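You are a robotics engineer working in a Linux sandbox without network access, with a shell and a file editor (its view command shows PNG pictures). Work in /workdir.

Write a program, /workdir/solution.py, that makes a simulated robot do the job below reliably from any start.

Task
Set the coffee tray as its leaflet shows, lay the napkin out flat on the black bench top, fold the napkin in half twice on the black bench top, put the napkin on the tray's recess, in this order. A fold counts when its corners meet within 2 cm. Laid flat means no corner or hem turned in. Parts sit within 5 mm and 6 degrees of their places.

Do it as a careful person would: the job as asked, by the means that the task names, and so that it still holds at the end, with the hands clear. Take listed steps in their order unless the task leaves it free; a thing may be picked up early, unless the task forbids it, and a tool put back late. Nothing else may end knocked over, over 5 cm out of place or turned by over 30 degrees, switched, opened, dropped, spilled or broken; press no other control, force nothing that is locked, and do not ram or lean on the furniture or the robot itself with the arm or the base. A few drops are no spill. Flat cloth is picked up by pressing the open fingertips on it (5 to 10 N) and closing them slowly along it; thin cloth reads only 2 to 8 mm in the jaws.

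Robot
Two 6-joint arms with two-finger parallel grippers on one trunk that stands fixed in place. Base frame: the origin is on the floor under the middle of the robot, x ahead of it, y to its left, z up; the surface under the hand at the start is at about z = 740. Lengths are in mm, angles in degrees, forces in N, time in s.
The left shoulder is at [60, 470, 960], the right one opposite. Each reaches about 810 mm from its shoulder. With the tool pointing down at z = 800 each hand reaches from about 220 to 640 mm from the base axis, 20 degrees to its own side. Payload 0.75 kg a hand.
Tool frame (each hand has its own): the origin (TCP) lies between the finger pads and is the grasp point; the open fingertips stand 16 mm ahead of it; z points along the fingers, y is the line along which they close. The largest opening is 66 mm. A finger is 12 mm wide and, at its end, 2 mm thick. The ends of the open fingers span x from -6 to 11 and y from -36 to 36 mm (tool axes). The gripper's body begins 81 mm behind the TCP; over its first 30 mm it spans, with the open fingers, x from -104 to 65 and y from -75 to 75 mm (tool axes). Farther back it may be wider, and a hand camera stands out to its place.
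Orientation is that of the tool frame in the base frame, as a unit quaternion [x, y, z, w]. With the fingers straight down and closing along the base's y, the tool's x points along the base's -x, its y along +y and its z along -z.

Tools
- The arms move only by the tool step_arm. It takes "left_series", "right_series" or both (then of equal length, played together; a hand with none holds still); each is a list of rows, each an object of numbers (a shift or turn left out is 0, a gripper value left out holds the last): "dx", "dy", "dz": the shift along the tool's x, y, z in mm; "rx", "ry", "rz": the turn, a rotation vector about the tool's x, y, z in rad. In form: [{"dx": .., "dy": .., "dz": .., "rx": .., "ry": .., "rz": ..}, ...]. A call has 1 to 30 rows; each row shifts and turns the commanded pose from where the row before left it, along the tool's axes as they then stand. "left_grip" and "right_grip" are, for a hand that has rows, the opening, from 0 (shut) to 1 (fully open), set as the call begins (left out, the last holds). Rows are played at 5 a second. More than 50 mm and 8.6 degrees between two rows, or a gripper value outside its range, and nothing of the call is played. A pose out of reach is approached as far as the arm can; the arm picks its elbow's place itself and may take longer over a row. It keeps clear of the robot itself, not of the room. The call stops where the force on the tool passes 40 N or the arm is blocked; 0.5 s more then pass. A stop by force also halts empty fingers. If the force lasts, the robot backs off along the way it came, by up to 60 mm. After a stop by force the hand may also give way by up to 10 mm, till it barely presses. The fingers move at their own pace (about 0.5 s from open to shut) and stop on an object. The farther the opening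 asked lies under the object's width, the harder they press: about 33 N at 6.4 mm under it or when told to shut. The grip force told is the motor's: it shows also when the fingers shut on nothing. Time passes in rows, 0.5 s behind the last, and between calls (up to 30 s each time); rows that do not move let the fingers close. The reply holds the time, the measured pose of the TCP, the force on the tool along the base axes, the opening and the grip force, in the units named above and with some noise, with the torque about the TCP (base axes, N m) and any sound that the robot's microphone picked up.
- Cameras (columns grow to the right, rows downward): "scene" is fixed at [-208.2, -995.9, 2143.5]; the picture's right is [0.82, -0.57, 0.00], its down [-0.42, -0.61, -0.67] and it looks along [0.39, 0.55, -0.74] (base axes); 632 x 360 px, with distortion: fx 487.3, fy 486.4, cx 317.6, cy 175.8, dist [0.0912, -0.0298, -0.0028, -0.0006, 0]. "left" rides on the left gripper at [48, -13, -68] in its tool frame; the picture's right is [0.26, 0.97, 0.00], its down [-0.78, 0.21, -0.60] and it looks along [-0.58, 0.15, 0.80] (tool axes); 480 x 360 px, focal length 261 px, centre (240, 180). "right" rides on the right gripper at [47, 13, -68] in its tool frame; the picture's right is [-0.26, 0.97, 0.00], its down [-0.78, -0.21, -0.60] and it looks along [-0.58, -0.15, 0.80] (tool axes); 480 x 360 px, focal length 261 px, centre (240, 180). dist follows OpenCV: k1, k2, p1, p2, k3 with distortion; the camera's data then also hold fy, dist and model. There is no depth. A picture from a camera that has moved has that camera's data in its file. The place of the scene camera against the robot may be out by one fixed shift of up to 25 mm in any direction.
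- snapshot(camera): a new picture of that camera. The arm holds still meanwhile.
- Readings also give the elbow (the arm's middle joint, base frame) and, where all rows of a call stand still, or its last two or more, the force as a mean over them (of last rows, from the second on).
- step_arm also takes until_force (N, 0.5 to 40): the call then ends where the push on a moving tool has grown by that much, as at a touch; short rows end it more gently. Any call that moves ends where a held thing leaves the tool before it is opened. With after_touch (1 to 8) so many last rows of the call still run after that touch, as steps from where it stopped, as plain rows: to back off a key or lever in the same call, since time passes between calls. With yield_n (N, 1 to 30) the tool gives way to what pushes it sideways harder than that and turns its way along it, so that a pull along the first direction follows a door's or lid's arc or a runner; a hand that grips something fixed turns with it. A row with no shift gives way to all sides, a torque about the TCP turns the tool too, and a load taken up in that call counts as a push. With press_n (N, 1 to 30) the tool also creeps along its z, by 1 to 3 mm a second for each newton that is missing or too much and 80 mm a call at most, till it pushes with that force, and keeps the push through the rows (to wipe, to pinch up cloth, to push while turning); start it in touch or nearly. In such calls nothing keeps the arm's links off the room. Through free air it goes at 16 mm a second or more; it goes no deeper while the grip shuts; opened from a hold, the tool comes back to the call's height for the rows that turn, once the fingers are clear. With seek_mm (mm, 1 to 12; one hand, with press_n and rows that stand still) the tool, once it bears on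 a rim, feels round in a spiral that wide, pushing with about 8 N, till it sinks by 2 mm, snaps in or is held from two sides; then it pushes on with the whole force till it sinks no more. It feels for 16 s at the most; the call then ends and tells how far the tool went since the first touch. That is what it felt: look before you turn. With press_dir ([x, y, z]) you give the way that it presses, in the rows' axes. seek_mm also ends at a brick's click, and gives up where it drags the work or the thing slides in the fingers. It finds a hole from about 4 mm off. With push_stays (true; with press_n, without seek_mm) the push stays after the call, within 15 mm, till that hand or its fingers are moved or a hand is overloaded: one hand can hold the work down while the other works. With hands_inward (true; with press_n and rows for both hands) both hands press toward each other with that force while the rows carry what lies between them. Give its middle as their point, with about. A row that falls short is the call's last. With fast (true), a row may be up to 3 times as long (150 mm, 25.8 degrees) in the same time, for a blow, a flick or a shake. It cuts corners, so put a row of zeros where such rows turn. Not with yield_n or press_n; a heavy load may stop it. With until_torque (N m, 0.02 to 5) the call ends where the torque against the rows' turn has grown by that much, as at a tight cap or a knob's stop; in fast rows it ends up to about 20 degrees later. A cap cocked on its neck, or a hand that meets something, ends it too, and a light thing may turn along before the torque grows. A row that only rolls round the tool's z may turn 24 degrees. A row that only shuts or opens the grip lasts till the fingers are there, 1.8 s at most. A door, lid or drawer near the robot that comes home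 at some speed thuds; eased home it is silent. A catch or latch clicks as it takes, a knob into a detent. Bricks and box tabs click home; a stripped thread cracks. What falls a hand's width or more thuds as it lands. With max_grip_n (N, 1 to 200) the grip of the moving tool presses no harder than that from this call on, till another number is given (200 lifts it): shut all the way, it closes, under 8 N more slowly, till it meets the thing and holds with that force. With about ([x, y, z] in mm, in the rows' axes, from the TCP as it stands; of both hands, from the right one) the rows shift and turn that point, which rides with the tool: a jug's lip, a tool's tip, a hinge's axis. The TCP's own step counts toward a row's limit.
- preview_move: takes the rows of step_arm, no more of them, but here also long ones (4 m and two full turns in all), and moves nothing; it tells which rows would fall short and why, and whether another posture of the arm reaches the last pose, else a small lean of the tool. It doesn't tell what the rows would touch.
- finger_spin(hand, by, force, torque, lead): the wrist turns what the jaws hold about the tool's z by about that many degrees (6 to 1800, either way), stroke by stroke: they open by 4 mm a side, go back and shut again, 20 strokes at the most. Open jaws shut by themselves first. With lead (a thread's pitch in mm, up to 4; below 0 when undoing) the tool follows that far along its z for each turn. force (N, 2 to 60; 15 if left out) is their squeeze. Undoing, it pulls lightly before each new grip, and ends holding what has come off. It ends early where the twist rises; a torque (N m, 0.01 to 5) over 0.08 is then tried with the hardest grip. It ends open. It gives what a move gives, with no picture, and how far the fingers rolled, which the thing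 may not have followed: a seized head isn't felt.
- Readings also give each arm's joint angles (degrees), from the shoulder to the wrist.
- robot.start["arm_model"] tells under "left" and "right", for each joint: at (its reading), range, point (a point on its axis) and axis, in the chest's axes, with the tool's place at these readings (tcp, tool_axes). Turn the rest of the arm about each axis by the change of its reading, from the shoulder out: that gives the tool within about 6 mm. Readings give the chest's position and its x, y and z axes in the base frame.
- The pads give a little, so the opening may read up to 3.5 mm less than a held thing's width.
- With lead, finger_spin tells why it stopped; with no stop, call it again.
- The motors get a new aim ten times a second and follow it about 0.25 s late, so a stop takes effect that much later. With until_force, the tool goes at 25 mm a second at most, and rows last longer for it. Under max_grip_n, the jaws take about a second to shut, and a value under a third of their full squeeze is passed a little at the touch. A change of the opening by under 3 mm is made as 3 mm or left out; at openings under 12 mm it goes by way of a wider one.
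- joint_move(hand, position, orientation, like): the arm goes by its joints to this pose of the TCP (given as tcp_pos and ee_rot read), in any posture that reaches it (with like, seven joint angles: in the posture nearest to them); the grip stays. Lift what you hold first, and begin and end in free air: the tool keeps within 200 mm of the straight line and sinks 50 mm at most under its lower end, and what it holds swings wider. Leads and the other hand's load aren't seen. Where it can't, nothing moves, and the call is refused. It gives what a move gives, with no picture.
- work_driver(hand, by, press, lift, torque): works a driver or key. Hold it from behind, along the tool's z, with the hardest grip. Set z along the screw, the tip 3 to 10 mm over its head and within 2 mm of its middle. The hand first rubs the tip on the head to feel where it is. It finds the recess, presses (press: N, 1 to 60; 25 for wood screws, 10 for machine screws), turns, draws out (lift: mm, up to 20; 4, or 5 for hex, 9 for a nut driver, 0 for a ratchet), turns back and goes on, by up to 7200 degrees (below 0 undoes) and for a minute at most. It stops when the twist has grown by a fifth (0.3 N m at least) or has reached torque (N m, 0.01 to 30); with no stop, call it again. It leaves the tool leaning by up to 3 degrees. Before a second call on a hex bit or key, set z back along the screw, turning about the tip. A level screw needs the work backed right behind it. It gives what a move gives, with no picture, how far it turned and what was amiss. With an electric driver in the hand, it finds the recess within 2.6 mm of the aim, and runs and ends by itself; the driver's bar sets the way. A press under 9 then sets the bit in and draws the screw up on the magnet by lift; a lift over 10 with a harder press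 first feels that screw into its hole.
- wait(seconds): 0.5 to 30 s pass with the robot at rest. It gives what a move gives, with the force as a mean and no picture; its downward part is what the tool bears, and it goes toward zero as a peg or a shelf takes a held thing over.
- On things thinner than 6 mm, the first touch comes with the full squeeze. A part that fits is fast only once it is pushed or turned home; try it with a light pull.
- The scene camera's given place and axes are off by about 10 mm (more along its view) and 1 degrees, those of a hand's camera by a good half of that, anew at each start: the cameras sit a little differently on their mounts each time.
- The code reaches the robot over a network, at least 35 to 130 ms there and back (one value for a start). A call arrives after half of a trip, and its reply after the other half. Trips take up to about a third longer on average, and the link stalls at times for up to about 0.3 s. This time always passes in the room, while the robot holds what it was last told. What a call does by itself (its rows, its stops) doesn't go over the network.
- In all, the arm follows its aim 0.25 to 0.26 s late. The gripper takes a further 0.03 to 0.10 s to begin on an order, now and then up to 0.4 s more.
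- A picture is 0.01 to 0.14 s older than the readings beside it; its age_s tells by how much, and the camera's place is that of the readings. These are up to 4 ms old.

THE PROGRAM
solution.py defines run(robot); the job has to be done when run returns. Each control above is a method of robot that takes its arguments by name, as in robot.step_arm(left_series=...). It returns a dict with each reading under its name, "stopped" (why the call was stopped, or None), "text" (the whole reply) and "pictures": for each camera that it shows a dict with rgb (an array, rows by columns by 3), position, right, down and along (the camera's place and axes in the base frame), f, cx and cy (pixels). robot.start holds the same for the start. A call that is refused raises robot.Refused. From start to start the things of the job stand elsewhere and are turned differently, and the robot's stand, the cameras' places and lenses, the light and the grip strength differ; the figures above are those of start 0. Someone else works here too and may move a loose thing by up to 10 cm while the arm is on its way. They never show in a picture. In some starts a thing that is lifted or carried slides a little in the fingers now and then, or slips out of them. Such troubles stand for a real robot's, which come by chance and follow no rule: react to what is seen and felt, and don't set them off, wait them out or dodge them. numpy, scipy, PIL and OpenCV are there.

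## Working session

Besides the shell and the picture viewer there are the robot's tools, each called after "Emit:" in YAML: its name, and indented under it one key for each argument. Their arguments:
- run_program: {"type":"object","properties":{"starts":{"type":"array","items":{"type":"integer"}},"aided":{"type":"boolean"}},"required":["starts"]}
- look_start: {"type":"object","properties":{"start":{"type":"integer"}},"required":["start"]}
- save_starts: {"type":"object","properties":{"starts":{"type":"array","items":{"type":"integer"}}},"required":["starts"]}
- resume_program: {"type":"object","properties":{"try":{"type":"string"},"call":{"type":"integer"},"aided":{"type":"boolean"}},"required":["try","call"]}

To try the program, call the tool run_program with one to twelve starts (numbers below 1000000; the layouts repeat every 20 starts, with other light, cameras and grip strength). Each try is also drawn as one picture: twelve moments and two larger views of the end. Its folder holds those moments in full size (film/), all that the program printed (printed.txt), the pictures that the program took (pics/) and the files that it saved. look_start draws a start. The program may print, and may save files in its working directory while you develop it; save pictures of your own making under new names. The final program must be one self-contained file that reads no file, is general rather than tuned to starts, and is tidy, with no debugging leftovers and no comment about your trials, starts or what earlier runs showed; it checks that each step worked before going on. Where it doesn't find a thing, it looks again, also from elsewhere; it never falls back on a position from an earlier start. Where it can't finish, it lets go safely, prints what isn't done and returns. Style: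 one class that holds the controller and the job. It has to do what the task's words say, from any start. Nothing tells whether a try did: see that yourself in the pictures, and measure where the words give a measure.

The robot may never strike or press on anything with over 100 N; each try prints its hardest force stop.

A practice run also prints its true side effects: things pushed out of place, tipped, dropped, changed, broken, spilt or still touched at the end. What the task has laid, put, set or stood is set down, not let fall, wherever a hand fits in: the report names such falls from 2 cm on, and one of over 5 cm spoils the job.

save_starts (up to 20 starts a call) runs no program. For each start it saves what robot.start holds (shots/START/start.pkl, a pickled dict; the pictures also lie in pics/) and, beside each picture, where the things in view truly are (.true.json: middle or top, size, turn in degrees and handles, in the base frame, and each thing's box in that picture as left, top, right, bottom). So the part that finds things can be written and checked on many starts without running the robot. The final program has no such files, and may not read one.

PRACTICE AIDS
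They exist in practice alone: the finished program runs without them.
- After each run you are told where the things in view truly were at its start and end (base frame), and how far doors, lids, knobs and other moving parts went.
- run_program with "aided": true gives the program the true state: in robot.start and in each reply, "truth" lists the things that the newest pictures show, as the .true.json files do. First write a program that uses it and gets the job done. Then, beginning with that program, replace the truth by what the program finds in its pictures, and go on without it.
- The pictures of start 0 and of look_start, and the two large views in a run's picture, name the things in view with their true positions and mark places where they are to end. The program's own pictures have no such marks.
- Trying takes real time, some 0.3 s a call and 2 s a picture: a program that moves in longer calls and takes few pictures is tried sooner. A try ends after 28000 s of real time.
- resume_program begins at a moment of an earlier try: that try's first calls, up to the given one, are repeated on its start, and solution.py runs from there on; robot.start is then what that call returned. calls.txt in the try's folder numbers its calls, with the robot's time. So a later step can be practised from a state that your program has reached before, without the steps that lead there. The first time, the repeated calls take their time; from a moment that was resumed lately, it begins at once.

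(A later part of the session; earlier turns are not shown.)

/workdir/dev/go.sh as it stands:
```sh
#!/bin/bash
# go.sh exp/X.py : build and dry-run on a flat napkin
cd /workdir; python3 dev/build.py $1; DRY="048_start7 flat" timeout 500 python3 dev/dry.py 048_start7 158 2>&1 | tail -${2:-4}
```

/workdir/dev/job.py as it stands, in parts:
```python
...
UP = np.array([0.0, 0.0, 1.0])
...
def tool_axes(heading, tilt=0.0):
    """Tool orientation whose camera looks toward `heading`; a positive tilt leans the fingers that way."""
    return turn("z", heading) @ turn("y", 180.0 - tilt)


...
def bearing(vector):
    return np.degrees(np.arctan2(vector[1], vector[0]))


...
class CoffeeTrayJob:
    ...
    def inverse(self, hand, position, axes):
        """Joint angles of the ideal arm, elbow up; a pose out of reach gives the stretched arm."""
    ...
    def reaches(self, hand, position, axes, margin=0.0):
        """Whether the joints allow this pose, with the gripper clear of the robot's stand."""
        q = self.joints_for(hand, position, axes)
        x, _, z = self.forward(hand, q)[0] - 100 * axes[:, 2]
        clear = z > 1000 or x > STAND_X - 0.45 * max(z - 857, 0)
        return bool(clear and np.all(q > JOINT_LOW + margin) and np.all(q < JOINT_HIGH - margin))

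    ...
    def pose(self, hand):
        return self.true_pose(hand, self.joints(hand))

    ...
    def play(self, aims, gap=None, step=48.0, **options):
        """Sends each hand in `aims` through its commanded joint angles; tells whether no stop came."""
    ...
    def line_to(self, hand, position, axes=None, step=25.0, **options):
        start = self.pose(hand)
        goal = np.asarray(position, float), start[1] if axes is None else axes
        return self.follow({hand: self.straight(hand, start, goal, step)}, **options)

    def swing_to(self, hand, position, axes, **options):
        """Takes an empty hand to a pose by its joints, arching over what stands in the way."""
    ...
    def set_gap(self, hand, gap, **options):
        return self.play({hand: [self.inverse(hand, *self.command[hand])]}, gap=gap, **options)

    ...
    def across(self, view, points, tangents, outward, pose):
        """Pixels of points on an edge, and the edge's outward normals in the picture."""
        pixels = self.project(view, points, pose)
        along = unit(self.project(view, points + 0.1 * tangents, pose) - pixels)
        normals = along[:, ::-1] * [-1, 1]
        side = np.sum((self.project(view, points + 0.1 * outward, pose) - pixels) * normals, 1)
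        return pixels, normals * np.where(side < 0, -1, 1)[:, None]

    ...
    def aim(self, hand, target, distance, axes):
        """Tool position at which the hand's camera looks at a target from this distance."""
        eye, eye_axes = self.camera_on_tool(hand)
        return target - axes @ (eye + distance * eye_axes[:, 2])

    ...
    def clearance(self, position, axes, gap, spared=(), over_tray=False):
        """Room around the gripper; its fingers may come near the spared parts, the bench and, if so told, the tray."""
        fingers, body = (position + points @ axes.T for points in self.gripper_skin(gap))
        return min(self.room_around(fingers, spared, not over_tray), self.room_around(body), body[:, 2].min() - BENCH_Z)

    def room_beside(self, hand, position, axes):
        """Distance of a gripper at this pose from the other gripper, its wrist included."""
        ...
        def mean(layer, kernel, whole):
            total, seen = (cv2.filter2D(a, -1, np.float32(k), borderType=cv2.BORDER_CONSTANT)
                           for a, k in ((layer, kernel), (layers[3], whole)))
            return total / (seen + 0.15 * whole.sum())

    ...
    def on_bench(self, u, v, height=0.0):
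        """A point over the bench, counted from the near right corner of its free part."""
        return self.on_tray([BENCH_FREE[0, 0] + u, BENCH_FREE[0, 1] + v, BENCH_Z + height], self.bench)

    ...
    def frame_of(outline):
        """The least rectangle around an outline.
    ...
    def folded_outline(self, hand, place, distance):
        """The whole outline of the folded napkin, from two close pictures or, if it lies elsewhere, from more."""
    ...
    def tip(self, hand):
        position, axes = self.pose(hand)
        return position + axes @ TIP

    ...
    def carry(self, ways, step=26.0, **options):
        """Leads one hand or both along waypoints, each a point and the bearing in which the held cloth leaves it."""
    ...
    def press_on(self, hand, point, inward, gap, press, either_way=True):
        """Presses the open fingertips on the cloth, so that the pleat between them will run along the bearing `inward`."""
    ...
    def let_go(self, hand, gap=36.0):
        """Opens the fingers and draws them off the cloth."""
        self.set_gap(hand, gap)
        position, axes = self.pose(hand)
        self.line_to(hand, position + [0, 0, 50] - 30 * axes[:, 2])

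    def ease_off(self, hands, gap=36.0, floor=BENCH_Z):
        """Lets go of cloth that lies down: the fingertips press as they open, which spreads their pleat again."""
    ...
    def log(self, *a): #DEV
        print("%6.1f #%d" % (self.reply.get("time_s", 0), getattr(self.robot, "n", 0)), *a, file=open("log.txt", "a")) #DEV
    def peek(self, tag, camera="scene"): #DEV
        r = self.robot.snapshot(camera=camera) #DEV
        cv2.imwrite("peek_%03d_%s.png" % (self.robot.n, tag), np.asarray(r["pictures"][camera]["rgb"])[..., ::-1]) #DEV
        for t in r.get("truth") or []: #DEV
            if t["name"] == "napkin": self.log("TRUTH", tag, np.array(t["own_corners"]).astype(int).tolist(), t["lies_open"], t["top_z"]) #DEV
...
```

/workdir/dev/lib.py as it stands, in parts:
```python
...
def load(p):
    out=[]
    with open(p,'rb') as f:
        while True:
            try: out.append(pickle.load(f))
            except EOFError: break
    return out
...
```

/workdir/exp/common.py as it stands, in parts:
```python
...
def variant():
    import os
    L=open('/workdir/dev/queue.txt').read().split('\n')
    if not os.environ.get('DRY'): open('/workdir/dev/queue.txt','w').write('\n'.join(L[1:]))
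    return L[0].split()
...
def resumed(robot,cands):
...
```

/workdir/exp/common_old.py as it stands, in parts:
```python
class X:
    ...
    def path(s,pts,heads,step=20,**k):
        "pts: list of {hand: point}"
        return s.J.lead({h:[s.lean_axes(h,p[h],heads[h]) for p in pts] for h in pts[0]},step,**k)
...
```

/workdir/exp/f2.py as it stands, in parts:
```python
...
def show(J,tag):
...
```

Emit:
resume_program:
  try: "095_start2"
  call: 140
  aided: true

```text
start 2: the program ran to its end; ended at 297 s after 16 calls; force stops 0; side effects: none; picture: runs/101_start2/film.png
truly, at the start (base frame, mm): small water glass middle [723.0, -265.0, 776.0], turned 140.0 degrees; brass candle dish middle [681.0, -425.0, 746.0], turned 75.0 degrees; mini pumpkin middle [696.0, -350.0, 763.0], turned 99.0 degrees; red sugar pot middle [354.0, -461.0, 759.0], turned -77.0 degrees; little cream jug middle [536.0, -343.0, 766.0], turned 96.0 degrees; little saucer middle [430.0, -359.0, 748.0], turned 71.0 degrees; green coffee cup middle [300.0, -361.0, 765.0], turned -79.0 degrees; wooden sugar lid middle [494.0, -455.0, 753.0], turned -147.0 degrees; night light candle middle [602.0, -407.0, 751.0], turned 108.0 degrees; napkin middle [416.0, 140.0, 760.0], its own corners [[466.0, 237.0, 741.0], [413.0, 145.0, 741.0], [336.0, 71.0, 741.0], [308.0, 143.0, 741.0]], 22% lying open; black bench top top [545.0, -67.0, 740.0], turned 90.0 degrees; tray's recess top [391.0, -172.0, 748.0], turned -90.0 degrees; oak coffee tray middle [460.0, -172.0, 749.0], turned -90.0 degrees; pin frog middle [315.0, -535.0, 750.0], turned -90.0 degrees; raffia spool middle [395.0, -535.0, 754.0], turned -90.0 degrees; stem tape middle [475.0, -535.0, 749.0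], turned -90.0 degrees
truly, at the end (base frame, mm): small water glass middle [723.0, -265.0, 776.0], turned 140.0 degrees; brass candle dish middle [681.0, -425.0, 746.0], turned 75.0 degrees; mini pumpkin middle [696.0, -350.0, 763.0], turned 99.0 degrees; red sugar pot middle [354.0, -461.0, 759.0], turned -77.0 degrees; little cream jug middle [536.0, -343.0, 766.0], turned 96.0 degrees; little saucer middle [430.0, -359.0, 748.0], turned 71.0 degrees; green coffee cup middle [300.0, -361.0, 765.0], turned -79.0 degrees; wooden sugar lid middle [494.0, -455.0, 753.0], turned -147.0 degrees; night light candle middle [602.0, -407.0, 751.0], turned 108.0 degrees; napkin middle [341.0, 81.0, 753.0], its own corners [[341.0, 85.0, 741.0], [315.0, 202.0, 742.0], [388.0, 132.0, 748.0], [386.0, 111.0, 744.0]], 23% lying open; black bench top top [545.0, -67.0, 740.0], turned 90.0 degrees; oak coffee tray middle [460.0, -172.0, 749.0], turned -90.0 degrees; pin frog middle [315.0, -535.0, 750.0], turned -90.0 degrees; raffia spool middle [395.0, -535.0, 754.0], turned -90.0 degrees; stem tape middle [475.0, -535.0, 749.0], turned -90.0 degrees; brown box inner wall middle [430.0, -632.0, 741.0], turned to -0.0 degrees (shut 90.0, open 0.0)
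truly, parts that move: brown box inner wall turns from 90 (shut) to 0 (open) degrees: -0 at the start, -0 to -0 on the way, -0 at the end
['gaps=(56,),to=16,d=75']
('095_start2', 'f1_140') 0.7
strip     155  20  1 |  165  24  1 |  174 313  4 |  169 310  1 | top 15 gap 65.6 35.7 [11, 289, 7, 290] 294
tip [104.9 160.    3.3]
soft      158  39  1 |  168  44  1 |  175 293  4 |  170 289  1 | top 29 gap 16.0 35.7 [11, 249, 7, 250] 255
3.0
raised    158  39  1 |  168  44  1 |  175 293  5 |  170 289  1 | top 30 gap 15.1 35.7 [11, 249, 8, 250] 255
3.3 [3.2, -3.4, -3.9]
firm      158  39  1 |  167  45  1 |  175 293  4 |  170 290  1 | top 29 gap 8.7 35.7 [11, 248, 7, 251] 255
hang       76 242  1 |  135 312 65 |  118 354 46 |  106 337  1 | top 203 gap 8.7 35.7 [112, 49, 50, 100] 128
down       83 142  1 |  127 167  4 |  130 187  8 |   56 259  4 | top 49 gap 8.7 35.7 [51, 21, 103, 120] 120
free       83 142  1 |  128 168  4 |  130 189  8 |   57 259  2 | top 49 gap 35.5 35.7 [52, 21, 101, 120] 120
```

```bash
cd /workdir; python3 - <<'E'
import sys; sys.path.insert(0,'dev')
from lib import load
for r in ('100_start2','096_start2'):
  for n,kw,rep in load('runs/%s/log.pkl'%r)[-9:]:
    if n=='step_arm': print({k:v for k,v in kw.items() if 'series' not in k},len(kw.get('left_series',[])),rep['time_s'],rep['left_finger_gap'],rep['left_gripper_force'],rep['left_ft_force'],list(rep['pictures']))
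print(rep['text']); print([t for t in rep['truth'] if t['name']=='napkin'])
E
```

```text
{} 3 277.8 62.7 0.3 [-0.5, 0.0, 12.9] []
{'max_grip_n': 7, 'left_grip': 0.36363636363636365} 4 282.2 24.8 2.4 [0.7, 0.6, 13.7] []
{} 2 283.7 24.0 0.1 [-0.1, 0.4, -0.3] []
{'max_grip_n': 200, 'left_grip': 0.0} 1 284.9 8.3 30.1 [-0.8, 0.5, 0.5] []
{} 24 290.2 8.3 30.5 [5.7, -5.1, -0.1] []
{} 24 296.4 8.3 30.5 [-6.2, 10.5, 2.2] []
{'left_grip': 0.5454545454545454} 1 297.3 36.4 0.1 [-2.4, 4.3, 1.7] []
{} 4 298.8 36.4 0.1 [2.4, -2.3, -4.6] []
{'max_grip_n': 200, 'left_grip': 0.6818181818181818} 1 284.7 44.7 0.2 [2.7, -4.2, -4.9] []
{} 1 285.5 44.7 0.0 [-4.4, 5.4, 2.6] []
{} 3 286.6 44.5 0.1 [-3.6, 3.5, 10.9] []
{'max_grip_n': 7, 'left_grip': 0.0} 1 292.2 9.4 5.6 [-1.0, 1.6, 9.6] []
{'max_grip_n': 200, 'left_grip': 0.0} 1 293.4 6.5 33.2 [-1.0, 1.3, 9.7] []
{} 22 298.4 6.1 33.3 [5.4, -4.3, -0.5] []
{} 22 303.4 6.1 32.5 [-6.2, 8.8, 1.7] []
{'left_grip': 0.5454545454545454} 1 304.3 36.0 0.0 [-5.8, 8.8, 2.2] []
{} 4 305.9 36.0 0.0 [0.1, -1.3, -3.6] []
time_s: 305.9
left_tcp_pos: [349.7, 15.2, 847.4]
left_ee_rot: [-0.023, 0.999, 0.005, -0.028]
left_ft_force: [0.1, -1.3, -3.6]
left_ft_torque: [-0.18, 0.0, -0.01]
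left_finger_gap: 36.0
left_gripper_force: 0.0
left_joint angles: [56.6, 46.1, 0.0, 59.0, 2.4, 77.2, 58.7]
left_elbow: [202.0, 255.1, 1125.0]
right_tcp_pos: [271.2, -437.8, 1019.3]
right_ee_rot: [0.008, 1.0, 0.016, 0.012]
right_ft_force: [0.4, 0.6, -0.3]
right_ft_torque: [-0.03, -0.05, 0.0]
right_finger_gap: 35.7
right_gripper_force: 0.1
right_joint angles: [7.1, -28.4, 0.0, 124.8, 1.6, 82.0, 7.8]
right_elbow: [-28.9, -481.0, 1251.9]
left joints allow a turn about the tool's z of: [230.0, -110.0]
chest position: [-0.1, 0.0, 959.8]
chest axes: [[1.0, 0.0, 0.0], [0.0, 1.0, 0.0], [0.0, 0.0, 1.0]]
[{'name': 'napkin', 'centre': [343.0, 93.0, 753.0], 'corners': [[266.0, 103.0, 743.0], [331.0, -1.0, 766.0], [404.0, -6.0, 748.0], [350.0, 222.0, 744.0]], 'top_z': 787.0, 'own_corners': [[298.0, 76.0, 741.0], [350.0, 222.0, 744.0], [391.0, 135.0, 741.0], [389.0, 113.0, 741.0]], 'lies_open': 0.25}]
```

```bash
cd /workdir; cat src/20_camera.py | sed -n 1,113p | grep -n "def aim" -A32
```

```text
95:    def aim(self, hand, target, distance, axes):
96-        """Tool position at which the hand's camera looks at a target from this distance."""
97-        eye, eye_axes = self.camera_on_tool(hand)
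98-        return target - axes @ (eye + distance * eye_axes[:, 2])
99-
100-    def look_down(self, hand, target, distance, heading=None, least_tilt=-24):
101-        """Takes a picture of a place from as steeply above it as the arm allows, with a heading near the given one."""
102-        outward = bearing(target - self.shoulder(hand))
103-        aside = 0.0 if heading is None else wrap(heading - outward)
104-        for share, tilt in itertools.product((1.0, 0.7, 0.4, 0.0), range(least_tilt, 45, 4)):
105-            axes = tool_axes(outward + share * aside, tilt)
106-            position = self.aim(hand, target, distance, axes)
107-            position[2] = max(position[2], BENCH_Z + 125)
108-            if self.reaches(hand, position, axes, 5) and min(self.clearance(position, axes, OPENING),
109-                                                             self.room_beside(hand, position, axes)) > 25:
110-                self.swing_to(hand, position, axes, gap=OPENING, rest=3)
111-                self.heading[hand] = outward + share * aside
112-                return self.snap(hand)
113-        return self.look_down(hand, target + 0.1 * at_height([400.0, 0.0] - target[:2], 0), distance + 15, heading, least_tilt)
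```

```bash
cd /workdir; cat > exp/f3.py <<'E'
exec(open('/workdir/exp/f2.py').read().split('def run')[0])
def run(robot):
    v=variant(); print(v)
    J=resumed(robot,[('095_start2','f1_140')])
    P=dict(d=75,off=0,gap=65,press=7,to=24); P.update(eval('dict(%s)'%' '.join(v))); P=Record(**P)
    o=J.folded_outline('left',J.on_bench(105,170),350); show(J,'strip')
    f=J.frame_of(o); way=bearing(f.axes[0]); point=f.middle+[P.d-f.size[0]/2,P.off]@f.axes
    J.press_on('left',point,way,P.gap,P.press)
    best=None
    tgt=point+[45,0,15]
    for h in range(130,181,10):
        for t in range(0,40,5):
            for dist in (200,230,260):
                A=tool_axes(h,t); p=J.aim('right',tgt,dist,A)
                if J.reaches('right',p,A,3) and p[2]>775 and J.clearance(p,A,66)>15 and J.room_beside('right',p,A)>15:
                    c=h+t-dist/10
                    if best is None or c>best[0]: best=c,p,A,h,t,dist
    print(best[3:]); J.swing_to('right',best[1]+[0,-150,80],best[2],gap=66); J.line_to('right',best[1],best[2],rest=2)
    def pics(tag): J.peek(tag,'right'); J.peek(tag,'left'); show(J,tag)
    J.play({'left':[J.inverse('left',*J.command['left'])]*4},gap=P.to,max_grip_n=7); pics('soft')
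    J.line_to('left',J.pose('left')[0]+2*UP,rest=1)
    J.set_gap('left',0,max_grip_n=200); pics('firm')
    J.line_to('left',J.pose('left')[0]+20*UP,rest=1); pics('up20')
    J.line_to('left',J.pose('left')[0]+25*UP,rest=1); pics('up45')
E
printf 'to=24\nto=24\n' > dev/queue.txt; dev/go.sh exp/f3.py 12
```

```text
UNDEFINED variant in run
UNDEFINED resumed in run
UNDEFINED show in run
UNDEFINED show in run
['to=24']
strip      14  28  6 |  300   9 12 |  319 300  1 |   24 314  4 | top 13 gap 66.0 36.0 [287, 292, 295, 286] 411
Traceback (most recent call last):
  File "/workdir/dev/dry.py", line 35, in <module>
    runpy.run_path('/workdir/solution.py')['run'](r); print('dry ok: calls',r.n,'rows',r.rows,'cpu',round(time.time()-t))
    ~~~~~~~~~~~~~~~~~~~~~~~~~~~~~~~~~~~~~~~~~~~~~^^^
  File "/workdir/solution.py", line 2210, in run
    print(best[3:]); J.swing_to('right',best[1]+[0,-150,80],best[2],gap=66); J.line_to('right',best[1],best[2],rest=2)
          ~~~~^^^^
TypeError: 'NoneType' object is not subscriptable
```

Emit:
resume_program:
  try: "095_start2"
  call: 140
  aided: true

```text
start 2: the program crashed; ended at 278 s after 9 calls; force stops 0; side effects: ct napkin is still touched; picture: runs/102_start2/film.png
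truly, at the start (base frame, mm): small water glass middle [723.0, -265.0, 776.0], turned 140.0 degrees; brass candle dish middle [681.0, -425.0, 746.0], turned 75.0 degrees; mini pumpkin middle [696.0, -350.0, 763.0], turned 99.0 degrees; red sugar pot middle [354.0, -461.0, 759.0], turned -77.0 degrees; little cream jug middle [536.0, -343.0, 766.0], turned 96.0 degrees; little saucer middle [430.0, -359.0, 748.0], turned 71.0 degrees; green coffee cup middle [300.0, -361.0, 765.0], turned -79.0 degrees; wooden sugar lid middle [494.0, -455.0, 753.0], turned -147.0 degrees; night light candle middle [602.0, -407.0, 751.0], turned 108.0 degrees; napkin middle [416.0, 140.0, 760.0], its own corners [[466.0, 237.0, 741.0], [413.0, 145.0, 741.0], [336.0, 71.0, 741.0], [308.0, 143.0, 741.0]], 22% lying open; black bench top top [545.0, -67.0, 740.0], turned 90.0 degrees; tray's recess top [391.0, -172.0, 748.0], turned -90.0 degrees; oak coffee tray middle [460.0, -172.0, 749.0], turned -90.0 degrees; pin frog middle [315.0, -535.0, 750.0], turned -90.0 degrees; raffia spool middle [395.0, -535.0, 754.0], turned -90.0 degrees; stem tape middle [475.0, -535.0, 749.0], turned -90.0 degrees
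truly, at the end (base frame, mm): small water glass middle [723.0, -265.0, 776.0], turned 140.0 degrees; brass candle dish middle [681.0, -425.0, 746.0], turned 75.0 degrees; mini pumpkin middle [696.0, -350.0, 763.0], turned 99.0 degrees; red sugar pot middle [354.0, -461.0, 759.0], turned -77.0 degrees; little cream jug middle [536.0, -343.0, 766.0], turned 96.0 degrees; little saucer middle [430.0, -359.0, 748.0], turned 71.0 degrees; green coffee cup middle [300.0, -361.0, 765.0], turned -79.0 degrees; wooden sugar lid middle [494.0, -455.0, 753.0], turned -147.0 degrees; night light candle middle [602.0, -407.0, 751.0], turned 108.0 degrees; napkin middle [357.0, 108.0, 742.0], its own corners [[413.0, -37.0, 741.0], [427.0, 251.0, 741.0], [432.0, 255.0, 744.0], [423.0, -33.0, 741.0]], 50% lying open; black bench top top [545.0, -67.0, 740.0], turned 90.0 degrees; pin frog middle [315.0, -535.0, 750.0], turned -90.0 degrees; oak coffee tray middle [460.0, -172.0, 749.0], turned -90.0 degrees; raffia spool middle [395.0, -535.0, 754.0], turned -90.0 degrees; stem tape middle [475.0, -535.0, 749.0], turned -90.0 degrees; brown box inner wall middle [430.0, -632.0, 741.0], turned to -0.0 degrees (shut 90.0, open 0.0)
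truly, parts that move: brown box inner wall turns from 90 (shut) to 0 (open) degrees: -0 at the start, -0 to -0 on the way, -0 at the end
['to=24']
('095_start2', 'f1_140') 0.7
strip     155  20  1 |  165  24  1 |  174 313  4 |  169 310  1 | top 15 gap 65.6 35.7 [11, 289, 7, 290] 294
Traceback (most recent call last):
  File "solution.py", line 2210, in run
    print(best[3:]); J.swing_to('right',best[1]+[0,-150,80],best[2],gap=66); J.line_to('right',best[1],best[2],rest=2)
          ~~~~^^^^
TypeError: 'NoneType' object is not subscriptable
```

```bash
cd /workdir; sed -i 's/range(130,181,10)/range(80,181,10)/; s/for t in range(0,40,5)/for t in range(0,65,5)/; s/(200,230,260)/(200,230,260,300)/; s/c=h+t-dist\/10/c=2*h+t-dist\/10/' exp/f3.py; cat dev/dry.py | head -36; python3 dev/build.py exp/f3.py >/dev/null;  DRY="095_start2 f1_140" python3 dev/dry.py 095_start2 144 2>&1 | tail -8
```

```text
"""dry.py RUN CALL : runs solution.py against a crude stand-in (ideal arms, napkin drawn as a still quad) to catch coding errors"""
import sys,os,runpy,numpy as np,cv2,time; sys.path.insert(0,'/workdir/dev')
from lib import load,Rot
import job
L=load(f'/workdir/runs/{sys.argv[1]}/log.pkl'); N=int(sys.argv[2])
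calls=[r for n,k,r in L if n!='note']; first=int(sys.argv[3]) if len(sys.argv)>3 else 0
calls=calls[:N-first+1]
class Dry:
    class Refused(Exception): pass
    def __init__(s):
        s.state=dict(next(r for r in calls[::-1] if 'left_tcp_pos' in r)); s.state.pop('pictures',None); s.start={**calls[0],**s.state}
        s.truth=next((r['truth'] for r in calls[::-1] if any(t['name']=='napkin' for t in r.get('truth') or [])),[])
        s.mount=job.CoffeeTrayJob(type('F',(),{'start':load('/workdir/runs/035_start2/log.pkl')[0][2]})).mount; s.n=0; s.rows=0
    def rep(s,**k): s.n+=1; return {**s.state,'stopped':None,'truth':s.truth,**k}
    def pose(s,h): return np.array(s.state[h+'_tcp_pos'],float),Rot.from_quat(s.state[h+'_ee_rot']).as_matrix()
    def step_arm(s,**kw):
        for h in ('left','right'):
            p,R=s.pose(h)
            for r in kw.get(h+'_series',[]):
                d=np.array([r.get(k,0) for k in('dx','dy','dz')]); w=[r.get(k,0) for k in('rx','ry','rz')]
                assert np.linalg.norm(d)<50.01*(3 if kw.get('fast') else 1) and np.isfinite(d).all(); p=p+R@d; R=R@Rot.from_rotvec(w).as_matrix(); s.rows+=1
            s.state[h+'_tcp_pos']=p; s.state[h+'_ee_rot']=Rot.from_matrix(R).as_quat(); s.state[h+'_ft_force']=[0,0,float(np.clip(748-(p+16*R[:,2])[2],0,20))*3]; s.state.pop(h+'_mean force',None)
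            if h+'_grip' in kw: s.state[h+'_finger_gap']=max(2,66*kw[h+'_grip'])
        return s.rep()
    def joint_move(s,hand,position,orientation,like=None): s.state[hand+'_tcp_pos']=position; s.state[hand+'_ee_rot']=orientation; return s.rep()
    def wait(s,**k): return s.rep()
    def snapshot(s,camera):
        h='left' if camera=='scene' else camera
        p,R=s.pose(h); e=p+R@s.mount[h][0]; A=R@s.mount[h][1]; im=np.full((360,480,3),70,np.uint8)
        for t in s.truth:
            if t['name']=='napkin':
                c=np.array(t['own_corners'],float); c=c.mean(0)+1.05*(c-c.mean(0)) if t['lies_open']>0.6 else np.array(t['centre'])+np.array([[-74,-74,0],[74,-74,0],[74,74,0],[-74,74,0]])*[1,2 if t['lies_open']>.35 else 1,1]; c[:,2]=741; l=(c-e)@A; l[:,2]=np.maximum(l[:,2],5); cv2.fillPoly(im,[(l[:,:2]/l[:,2:]*261+[240,180]).astype(np.int32)],(220,110,50))
        s.n+=1; return dict(stopped=None,truth=s.truth,pictures={camera:dict(rgb=im,position=e,right=A[:,0],down=A[:,1],along=A[:,2],f=261,cx=240,cy=180)})
os.makedirs('/tmp/dry',exist_ok=True); os.chdir('/tmp/dry'); os.system('rm -f /tmp/dry/*'); r=Dry(); t=time.time()
runpy.run_path('/workdir/solution.py')['run'](r); print('dry ok: calls',r.n,'rows',r.rows,'cpu',round(time.time()-t))
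['to=24']
strip     155  20  1 |  165  24  1 |  174 313  4 |  169 310  1 | top 15 gap 66.0 35.7 [11, 289, 7, 290] 294
(120, 35, 200)
soft      155  20  1 |  165  24  1 |  174 313  4 |  169 310  1 | top 15 gap 24.0 66.0 [11, 289, 7, 290] 294
firm      155  20  1 |  165  24  1 |  174 313  4 |  169 310  1 | top 15 gap 2 66.0 [11, 289, 7, 290] 294
up20      155  20  1 |  165  24  1 |  174 313  4 |  169 310  1 | top 15 gap 2 66.0 [11, 289, 7, 290] 294
up45      155  20  1 |  165  24  1 |  174 313  4 |  169 310  1 | top 15 gap 2 66.0 [11, 289, 7, 290] 294
dry ok: calls 50 rows 548 cpu 1
```

```bash
cd /workdir; printf 'to=24\nto=24\n' > dev/queue.txt
```

```text
(no output)
```

Emit:
resume_program:
  try: "095_start2"
  call: 140
  aided: true

```text
start 2: the program ran to its end; ended at 295 s after 24 calls; force stops 0; side effects: ct napkin is still touched; picture: runs/103_start2/film.png
truly, at the start (base frame, mm): small water glass middle [723.0, -265.0, 776.0], turned 140.0 degrees; brass candle dish middle [681.0, -425.0, 746.0], turned 75.0 degrees; mini pumpkin middle [696.0, -350.0, 763.0], turned 99.0 degrees; red sugar pot middle [354.0, -461.0, 759.0], turned -77.0 degrees; little cream jug middle [536.0, -343.0, 766.0], turned 96.0 degrees; little saucer middle [430.0, -359.0, 748.0], turned 71.0 degrees; green coffee cup middle [300.0, -361.0, 765.0], turned -79.0 degrees; wooden sugar lid middle [494.0, -455.0, 753.0], turned -147.0 degrees; night light candle middle [602.0, -407.0, 751.0], turned 108.0 degrees; napkin middle [416.0, 140.0, 760.0], its own corners [[466.0, 237.0, 741.0], [413.0, 145.0, 741.0], [336.0, 71.0, 741.0], [308.0, 143.0, 741.0]], 22% lying open; black bench top top [545.0, -67.0, 740.0], turned 90.0 degrees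; tray's recess top [391.0, -172.0, 748.0], turned -90.0 degrees; oak coffee tray middle [460.0, -172.0, 749.0], turned -90.0 degrees; pin frog middle [315.0, -535.0, 750.0], turned -90.0 degrees; raffia spool middle [395.0, -535.0, 754.0], turned -90.0 degrees; stem tape middle [475.0, -535.0, 749.0], turned -90.0 degrees
truly, at the end (base frame, mm): small water glass middle [723.0, -265.0, 776.0], turned 140.0 degrees; brass candle dish middle [681.0, -425.0, 746.0], turned 75.0 degrees; mini pumpkin middle [696.0, -350.0, 763.0], turned 99.0 degrees; red sugar pot middle [354.0, -461.0, 759.0], turned -77.0 degrees; little cream jug middle [536.0, -343.0, 766.0], turned 96.0 degrees; little saucer middle [430.0, -359.0, 748.0], turned 71.0 degrees; green coffee cup middle [300.0, -361.0, 765.0], turned -79.0 degrees; wooden sugar lid middle [494.0, -455.0, 753.0], turned -147.0 degrees; night light candle middle [602.0, -407.0, 751.0], turned 108.0 degrees; napkin middle [356.0, 110.0, 757.0], its own corners [[413.0, -3.0, 741.0], [428.0, 219.0, 741.0], [433.0, 219.0, 745.0], [422.0, 10.0, 741.0]], 38% lying open; black bench top top [545.0, -67.0, 740.0], turned 90.0 degrees; tray's recess top [391.0, -172.0, 748.0], turned -90.0 degrees; oak coffee tray middle [460.0, -172.0, 749.0], turned -90.0 degrees; tray leaflet middle [739.0, 113.0, 873.0], turned -90.0 degrees
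truly, parts that move: brown box inner wall turns from 90 (shut) to 0 (open) degrees: -0 at the start, -0 to -0 on the way, -0 at the end
['to=24']
('095_start2', 'f1_140') 0.7
strip     155  20  1 |  165  24  1 |  174 313  4 |  169 310  1 | top 15 gap 65.6 35.7 [11, 289, 7, 290] 294
(120, 30, 200)
soft      157  38  1 |  166  44  1 |  174 292  5 |  170 290  1 | top 26 gap 22.4 65.6 [11, 248, 6, 252] 255
firm      158  38  1 |  166  46  1 |  175 292  5 |  170 291  1 | top 31 gap 5.8 65.6 [11, 246, 6, 253] 255
up20      157  41  1 |  166  53  1 |  175 290  5 |  170 289  1 | top 47 gap 5.4 65.6 [15, 237, 6, 248] 250
up45      155  54  1 |  164  67  1 |  175 276  5 |  170 276  1 | top 70 gap 5.4 65.6 [16, 209, 6, 223] 223
```

```bash
cd /workdir; python3 - <<'E'
import glob,cv2,numpy as np
d=sorted(glob.glob('runs/103_start2'))[-1]
R=[cv2.resize(cv2.imread(f)[60:300,100:420],None,fx=1.25,fy=1.25,interpolation=cv2.INTER_CUBIC) for f in sorted(glob.glob(d+'/peek_*')) [0::2]]
L=[cv2.resize(cv2.imread(f)[0:240,40:360],None,fx=1.25,fy=1.25,interpolation=cv2.INTER_CUBIC) for f in sorted(glob.glob(d+'/peek_*')) [1::2]]
im=np.vstack([np.hstack(R),np.hstack(L)]); cv2.imwrite('/tmp/m.png',np.clip(im*1.5,0,255).astype(np.uint8))
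E
```

```text
(no output)
```

View /tmp/m.png

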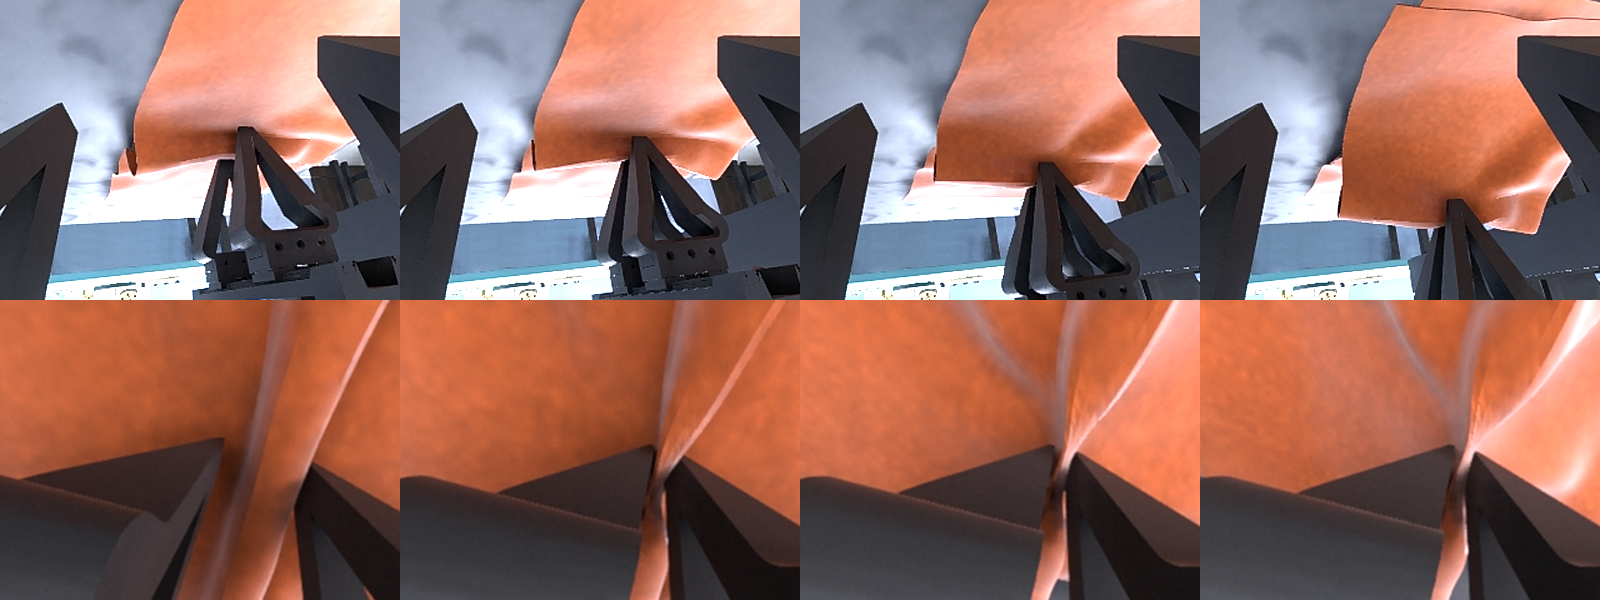

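```bash
cd /workdir; cat dev/mid.py | head -30; cat dev/job.py | head; python3 - <<'E'
import cv2,numpy as np
ims=[cv2.imread(f)[40:270,220:600] for f in ('runs/095_start2/map_144_folded.png','runs/095_start7/map_109_folded.png','runs/095_start12/map_146_folded.png','runs/095_start5/map_139_folded.png')]
cv2.imwrite('/tmp/m.png',cv2.resize(np.vstack([np.hstack(ims[:2]),np.hstack(ims[2:])]),None,fx=2,fy=2,interpolation=cv2.INTER_CUBIC))
E
```

```text
import sys,glob,re,numpy as np; sys.path.insert(0,'/workdir/dev')
from lib import *
ns={}; exec(open('/workdir/solution.py').read(),ns); TIP=ns['TIP']
class R:
    start={}
    def note(s,*a,**k): pass
np.set_printoptions(precision=1,suppress=True,linewidth=200)
for d in sorted(glob.glob('/workdir/runs/%s_*'%sys.argv[1])):
    for f in sorted(glob.glob(d+'/ck_mid*')):
        tag=f.split('ck_')[1][:-4]; n0=int(tag[3:]); J,_=restore(ns['CoffeeTrayJob'],R(),d.split('/')[-1],tag)
        L=[e for e in load(d+'/log.pkl') if e[0]!='note']; ty=round((J.estimate[35]+72)/100)*100-72; o=J.on_bench(0,0); print('==',d.split('/')[-1],tag)
        for n in range(n0,n0+16):
            name,kw,r=L[n]
            if 'left_tcp_pos' not in r: continue
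            J.note(r); s=''
            for h in ('right','left'):
                p,a=J.pose(h); t=p+a@TIP-o
                if t[2]<20: s+=' %s %s roll %.1f gap %.1f F %.1f'%(h[0],t,np.degrees(a[2,1])*np.sign(a[0,1]),J.gap[h],r[h+'_ft_force'][2])
            t=J.truth(); C=(J.on_tray(np.array(t['own_corners'],float)-[460,ty,0])-o).round().astype(int).tolist() if t else ''
            if s: print(n,s,C if n in(n0+4,) or 'max_grip_n' in kw else '')
"""Sets the coffee tray, then spreads the napkin, folds it twice and lays it in the tray's recess.

Lengths are in mm and angles in degrees.  Poses are (position, rotation matrix) in the base frame.
The tray doubles as a calibration target: every picture of it refines a model of each arm's errors.
"""
import itertools
from types import SimpleNamespace as Record

import cv2
import numpy as np
```

View /tmp/m.png

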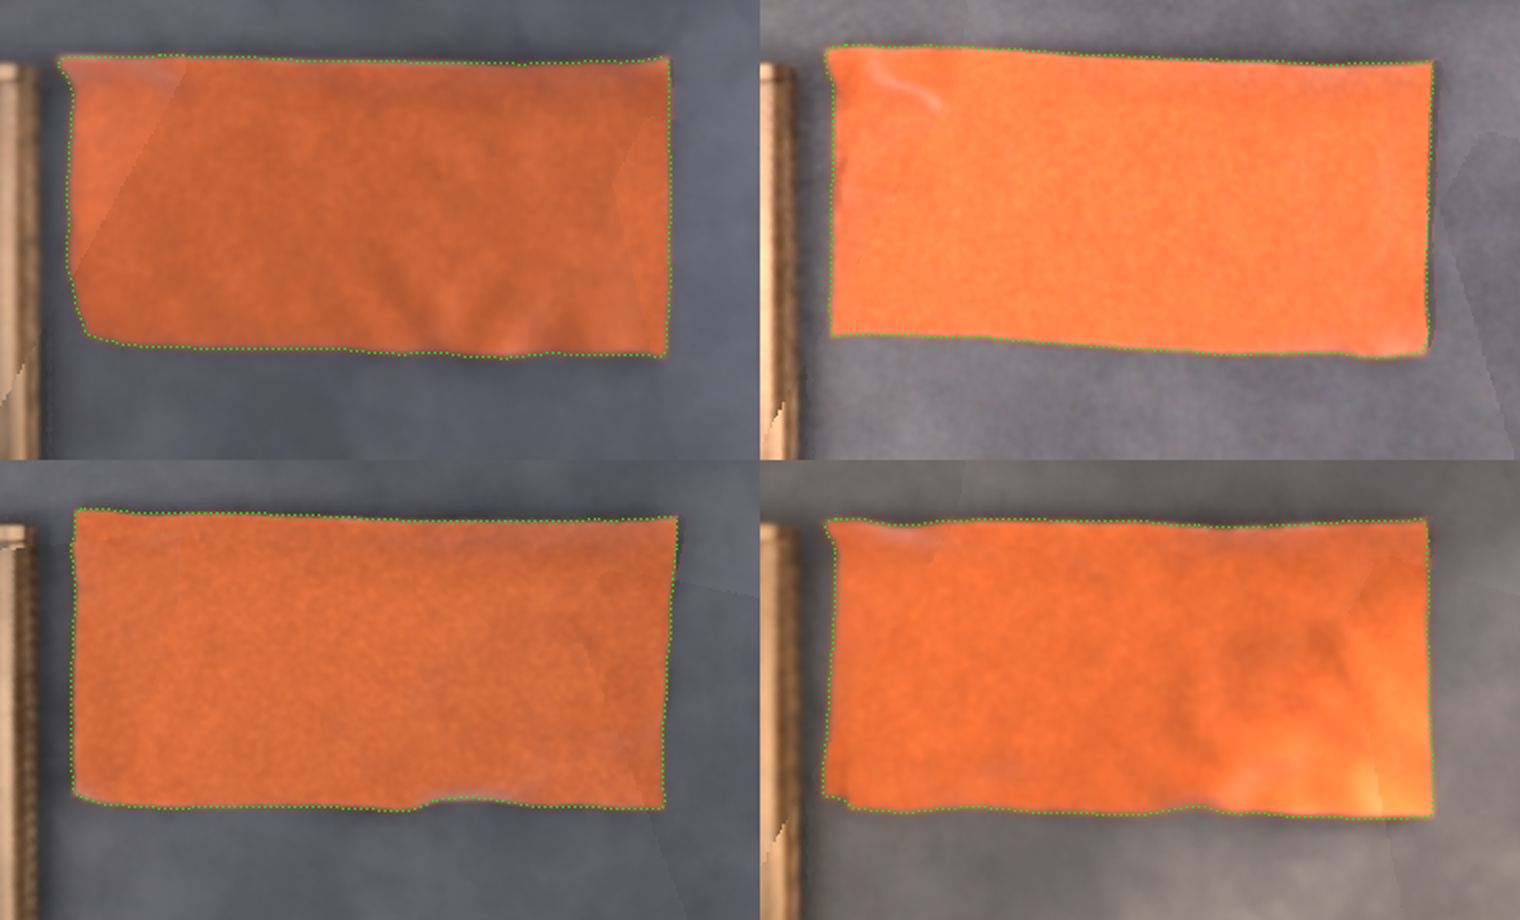

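```bash
cd /workdir; cat > exp/f3.py <<'E'
exec(open('/workdir/exp/common.py').read())
exec(open('/workdir/exp/f2.py').read().split('def run')[0].split('\n',1)[1])
def run(robot):
    v=variant(); print(v)
    J=resumed(robot,[('095_start7','f1_105'),('095_start2','f1_140'),('095_start12','f1_142')])
    P=dict(d=75,offs=(0,),gap=48,press=7,to=0,up=0,end=(90,45),jam=4.2); P.update(eval('dict(%s)'%' '.join(v))); P=Record(**P)
    for k,off in enumerate(P.offs):
        o=J.folded_outline('left',J.on_bench(105,170),350); show(J,'strip')
        f=J.frame_of(o); deep,across=f.axes@(o.points-f.middle).T; at=P.d-f.size[0]/2
        ends=[np.polyfit(deep[on]-at,across[on],1) for s in (-1,1) for on in [(s*across>110)&(np.abs(deep)<48)]]
        slope,mid=np.mean(ends,0); way=bearing(f.axes[0]); point=f.middle+[at,mid+off]@f.axes
        J.press_on('left',point,way,P.gap,P.press)
        print('ends',np.round(ends,2).tolist(),'miss',(J.tip('left')-point).round(1),'tip',(J.tip('left')-J.on_bench(0,0)).round(1),J.gap['left'])
        J.play({'left':[J.inverse('left',*J.command['left'])]*(4 if P.to else 1)},gap=P.to,max_grip_n=7); show(J,'soft')
        if P.up: J.line_to('left',J.pose('left')[0]+P.up*UP,rest=1)
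        J.set_gap('left',0,max_grip_n=200); show(J,'firm')
        J.line_to('left',J.pose('left')[0]+12*UP,rest=1); show(J,'up')
        if J.gap['left']<P.jam or k==len(P.offs)-1: break
        J.line_to('left',J.pose('left')[0]-10*UP,step=5); J.ease_off(['left'],66)
    u,w=P.end
    J.carry({'left':[(point+120*UP,way),(point+190*UP,way),(J.on_bench(u,w+280,190),0)]},rest=2); show(J,'hang')
    J.carry({'left':[(J.on_bench(u,w+200,124),0),(J.on_bench(u,w+30,15),0),(J.on_bench(u,w,8),0)]},rest=2); show(J,'down')
    J.let_go('left'); show(J,'free')
E
printf 'x=1\n' > dev/queue.txt; python3 dev/build.py exp/f3.py >/dev/null;  DRY="095_start2 f1_140" python3 dev/dry.py 095_start2 144 2>&1 | tail -3;  printf 'offs=(0,4,-4)\noffs=(0,4,-4),gap=54,d=95\n' > dev/queue.txt
```

```text
    raise TypeError("expected non-empty vector for x")
TypeError: expected non-empty vector for x
```

```bash
cd /workdir; printf 'x=1\n' > dev/queue.txt; DRY="095_start2 f1_140" python3 dev/dry.py 095_start2 144 2>&1 | tail -13; cat /tmp/dry/log.txt | cut -c1-200
```

```text
['x=1']
strip     155  20  1 |  165  24  1 |  174 313  4 |  169 310  1 | top 15 gap 66.0 35.7 [11, 289, 7, 290] 294
Traceback (most recent call last):
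  File "/workdir/dev/dry.py", line 35, in <module>
    runpy.run_path('/workdir/solution.py')['run'](r); print('dry ok: calls',r.n,'rows',r.rows,'cpu',round(time.time()-t))
    ~~~~~~~~~~~~~~~~~~~~~~~~~~~~~~~~~~~~~~~~~~~~~^^^
  File "/workdir/solution.py", line 2202, in run
    ends=[np.polyfit(deep[on]-at,across[on],1) for s in (-1,1) for on in [(s*across>110)&(np.abs(deep)<48)]]
          ~~~~~~~~~~^^^^^^^^^^^^^^^^^^^^^^^^^^
TypeError: expected non-empty vector for x
 270.9 #5 TRUTH folded [[155, 20, 1], [169, 310, 1], [174, 313, 4], [165, 24, 1]] 0.5 755.0
 270.9 #10 TRUTH folded [[155, 20, 1], [169, 310, 1], [174, 313, 4], [165, 24, 1]] 0.5 755.0
 270.9 #15 TRUTH folded [[155, 20, 1], [169, 310, 1], [174, 313, 4], [165, 24, 1]] 0.5 755.0
 270.9 #20 TRUTH survey 0.27 [[155, 20, 1], [169, 310, 1], [174, 313, 4], [165, 24, 1]] 0.5 755.0
```

```bash
cd /workdir; printf 'offs=(0,4,-4)\noffs=(0,4,-4),gap=54,d=95\n' > dev/queue.txt
```

```text
(no output)
```

Emit:
resume_program:
  try: "095_start2"
  call: 140
  aided: true

```text
start 2: the program ran to its end; ended at 296 s after 16 calls; force stops 0; side effects: none; picture: runs/104_start2/film.png
truly, at the start (base frame, mm): small water glass middle [723.0, -265.0, 776.0], turned 140.0 degrees; brass candle dish middle [681.0, -425.0, 746.0], turned 75.0 degrees; mini pumpkin middle [696.0, -350.0, 763.0], turned 99.0 degrees; red sugar pot middle [354.0, -461.0, 759.0], turned -77.0 degrees; little cream jug middle [536.0, -343.0, 766.0], turned 96.0 degrees; little saucer middle [430.0, -359.0, 748.0], turned 71.0 degrees; green coffee cup middle [300.0, -361.0, 765.0], turned -79.0 degrees; wooden sugar lid middle [494.0, -455.0, 753.0], turned -147.0 degrees; night light candle middle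 [602.0, -407.0, 751.0], turned 108.0 degrees; napkin middle [416.0, 140.0, 760.0], its own corners [[466.0, 237.0, 741.0], [413.0, 145.0, 741.0], [336.0, 71.0, 741.0], [308.0, 143.0, 741.0]], 22% lying open; black bench top top [545.0, -67.0, 740.0], turned 90.0 degrees; tray's recess top [391.0, -172.0, 748.0], turned -90.0 degrees; oak coffee tray middle [460.0, -172.0, 749.0], turned -90.0 degrees; pin frog middle [315.0, -535.0, 750.0], turned -90.0 degrees; raffia spool middle [395.0, -535.0, 754.0], turned -90.0 degrees; stem tape middle [475.0, -535.0, 749.0], turned -90.0 degrees
truly, at the end (base frame, mm): small water glass middle [723.0, -265.0, 776.0], turned 140.0 degrees; brass candle dish middle [681.0, -425.0, 746.0], turned 75.0 degrees; mini pumpkin middle [696.0, -350.0, 763.0], turned 99.0 degrees; red sugar pot middle [354.0, -461.0, 759.0], turned -77.0 degrees; little cream jug middle [536.0, -343.0, 766.0], turned 96.0 degrees; little saucer middle [430.0, -359.0, 748.0], turned 71.0 degrees; green coffee cup middle [300.0, -361.0, 765.0], turned -79.0 degrees; wooden sugar lid middle [494.0, -455.0, 753.0], turned -147.0 degrees; night light candle middle [602.0, -407.0, 751.0], turned 108.0 degrees; napkin middle [331.0, 85.0, 748.0], its own corners [[255.0, 154.0, 741.0], [274.0, 209.0, 745.0], [429.0, 112.0, 744.0], [407.0, 119.0, 742.0]], 35% lying open; black bench top top [545.0, -67.0, 740.0], turned 90.0 degrees; oak coffee tray middle [460.0, -172.0, 749.0], turned -90.0 degrees; pin frog middle [315.0, -535.0, 750.0], turned -90.0 degrees; raffia spool middle [395.0, -535.0, 754.0], turned -90.0 degrees; stem tape middle [475.0, -535.0, 749.0], turned -90.0 degrees; brown box inner wall middle [430.0, -632.0, 741.0], turned to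 -0.0 degrees (shut 90.0, open 0.0)
truly, parts that move: brown box inner wall turns from 90 (shut) to 0 (open) degrees: -0 at the start, -0 to -0 on the way, -0 at the end
['offs=(0,4,-4)']
('095_start2', 'f1_140') 0.7
strip     155  20  1 |  165  24  1 |  174 313  4 |  169 310  1 | top 15 gap 65.6 35.7 [11, 289, 7, 290] 294
ends [[0.01, -147.54], [0.0, 152.69]] miss [ 1.6 -0.9  3.3] tip [105.1 162.6   3.3] 47.8
soft      156  25  1 |  167  40  1 |  175 294 10 |  169 301  1 | top 24 gap 2.6 35.7 [19, 254, 13, 276] 276
firm      156  25  1 |  167  40  1 |  175 294  9 |  169 301  1 | top 24 gap 2.6 35.7 [19, 254, 12, 276] 276
up        156  24  1 |  167  39  1 |  176 294  9 |  169 301  1 | top 26 gap 2.0 35.7 [19, 255, 13, 277] 277
hang       15 249  1 |  133 318 52 |  140 349 53 |   86 346  4 | top 201 gap 2.0 35.7 [146, 32, 73, 120] 168
down       -2 211  1 |  149 176  3 |  170 169  4 |   16 265  5 | top 32 gap 2.0 35.7 [156, 22, 181, 57] 181
free       -2 211  1 |  149 176  2 |  171 169  4 |   16 266  5 | top 32 gap 36.0 35.7 [156, 23, 183, 58] 183
```

Emit:
resume_program:
  try: "095_start2"
  call: 140
  aided: true

```text
start 2: the program ran to its end; ended at 324 s after 33 calls; force stops 0; side effects: none; picture: runs/105_start2/film.png
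truly, at the start (base frame, mm): small water glass middle [723.0, -265.0, 776.0], turned 140.0 degrees; brass candle dish middle [681.0, -425.0, 746.0], turned 75.0 degrees; mini pumpkin middle [696.0, -350.0, 763.0], turned 99.0 degrees; red sugar pot middle [354.0, -461.0, 759.0], turned -77.0 degrees; little cream jug middle [536.0, -343.0, 766.0], turned 96.0 degrees; little saucer middle [430.0, -359.0, 748.0], turned 71.0 degrees; green coffee cup middle [300.0, -361.0, 765.0], turned -79.0 degrees; wooden sugar lid middle [494.0, -455.0, 753.0], turned -147.0 degrees; night light candle middle [602.0, -407.0, 751.0], turned 108.0 degrees; napkin middle [416.0, 140.0, 760.0], its own corners [[466.0, 237.0, 741.0], [413.0, 145.0, 741.0], [336.0, 71.0, 741.0], [308.0, 143.0, 741.0]], 22% lying open; black bench top top [545.0, -67.0, 740.0], turned 90.0 degrees; tray's recess top [391.0, -172.0, 748.0], turned -90.0 degrees; oak coffee tray middle [460.0, -172.0, 749.0], turned -90.0 degrees; pin frog middle [315.0, -535.0, 750.0], turned -90.0 degrees; raffia spool middle [395.0, -535.0, 754.0], turned -90.0 degrees; stem tape middle [475.0, -535.0, 749.0], turned -90.0 degrees
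truly, at the end (base frame, mm): small water glass middle [723.0, -265.0, 776.0], turned 140.0 degrees; brass candle dish middle [681.0, -425.0, 746.0], turned 75.0 degrees; mini pumpkin middle [696.0, -350.0, 763.0], turned 99.0 degrees; red sugar pot middle [354.0, -461.0, 759.0], turned -77.0 degrees; little cream jug middle [536.0, -343.0, 766.0], turned 96.0 degrees; little saucer middle [430.0, -359.0, 748.0], turned 71.0 degrees; green coffee cup middle [300.0, -361.0, 765.0], turned -79.0 degrees; wooden sugar lid middle [494.0, -455.0, 753.0], turned -147.0 degrees; night light candle middle [602.0, -407.0, 751.0], turned 108.0 degrees; napkin middle [345.0, 51.0, 747.0], its own corners [[424.0, 92.0, 742.0], [416.0, 108.0, 742.0], [446.0, 81.0, 741.0], [415.0, 89.0, 741.0]], 26% lying open; black bench top top [545.0, -67.0, 740.0], turned 90.0 degrees; oak coffee tray middle [460.0, -172.0, 749.0], turned -90.0 degrees; pin frog middle [315.0, -535.0, 750.0], turned -90.0 degrees; raffia spool middle [395.0, -535.0, 754.0], turned -90.0 degrees; stem tape middle [475.0, -535.0, 749.0], turned -90.0 degrees; brown box inner wall middle [430.0, -632.0, 741.0], turned to -0.0 degrees (shut 90.0, open 0.0)
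truly, parts that move: brown box inner wall turns from 90 (shut) to 0 (open) degrees: -0 at the start, -0 to -0 on the way, -0 at the end
['offs=(0,4,-4),gap=54,d=95']
('095_start2', 'f1_140') 0.7
strip     155  20  1 |  165  24  1 |  174 313  4 |  169 310  1 | top 15 gap 65.6 35.7 [11, 289, 7, 290] 294
ends [[0.01, -147.37], [-0.0, 152.82]] miss [ 1.7 -1.   3. ] tip [125.2 162.4   3. ] 53.7
soft      164  42  1 |  173  48  1 |  180 289  5 |  175 285  1 | top 27 gap 12.8 35.7 [11, 241, 8, 243] 248
firm      164  43  1 |  173  48  1 |  181 285  5 |  175 285  1 | top 27 gap 9.4 35.7 [10, 237, 7, 242] 243
up        165  43  1 |  174  52  1 |  181 289  5 |  175 288  1 | top 28 gap 9.2 35.7 [13, 237, 7, 245] 247
strip     159  24  1 |  169  30  1 |  175 310  5 |  170 309  1 | top 15 gap 65.6 35.7 [12, 280, 6, 285] 286
ends [[0.02, -143.98], [-0.02, 150.76]] miss [ 0.3 -0.   3.1] tip [124.  168.4   3.1] 53.7
soft      165  40  1 |  175  49  1 |  187 280  8 |  175 292  1 | top 37 gap 3.1 35.7 [13, 231, 18, 252] 252
firm      165  40  1 |  175  49  1 |  187 280  8 |  175 292  1 | top 37 gap 3.1 35.7 [13, 231, 18, 252] 252
up        168  45  1 |  178  53  1 |  190 276  1 |  175 292  1 | top 32 gap 1.9 35.7 [13, 223, 22, 247] 247
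hang      152 323 70 |  138 309 66 |  130 354 79 |  140 315 59 | top 207 gap 1.9 35.7 [20, 48, 45, 18] 48
down      165 144  3 |  156 143  1 |  185 131  1 |  156 157  3 | top 27 gap 1.9 35.7 [9, 31, 39, 16] 39
free      166 149  2 |  157 146  1 |  188 138  1 |  158 165  2 | top 25 gap 35.9 35.7 [10, 32, 40, 18] 40
```

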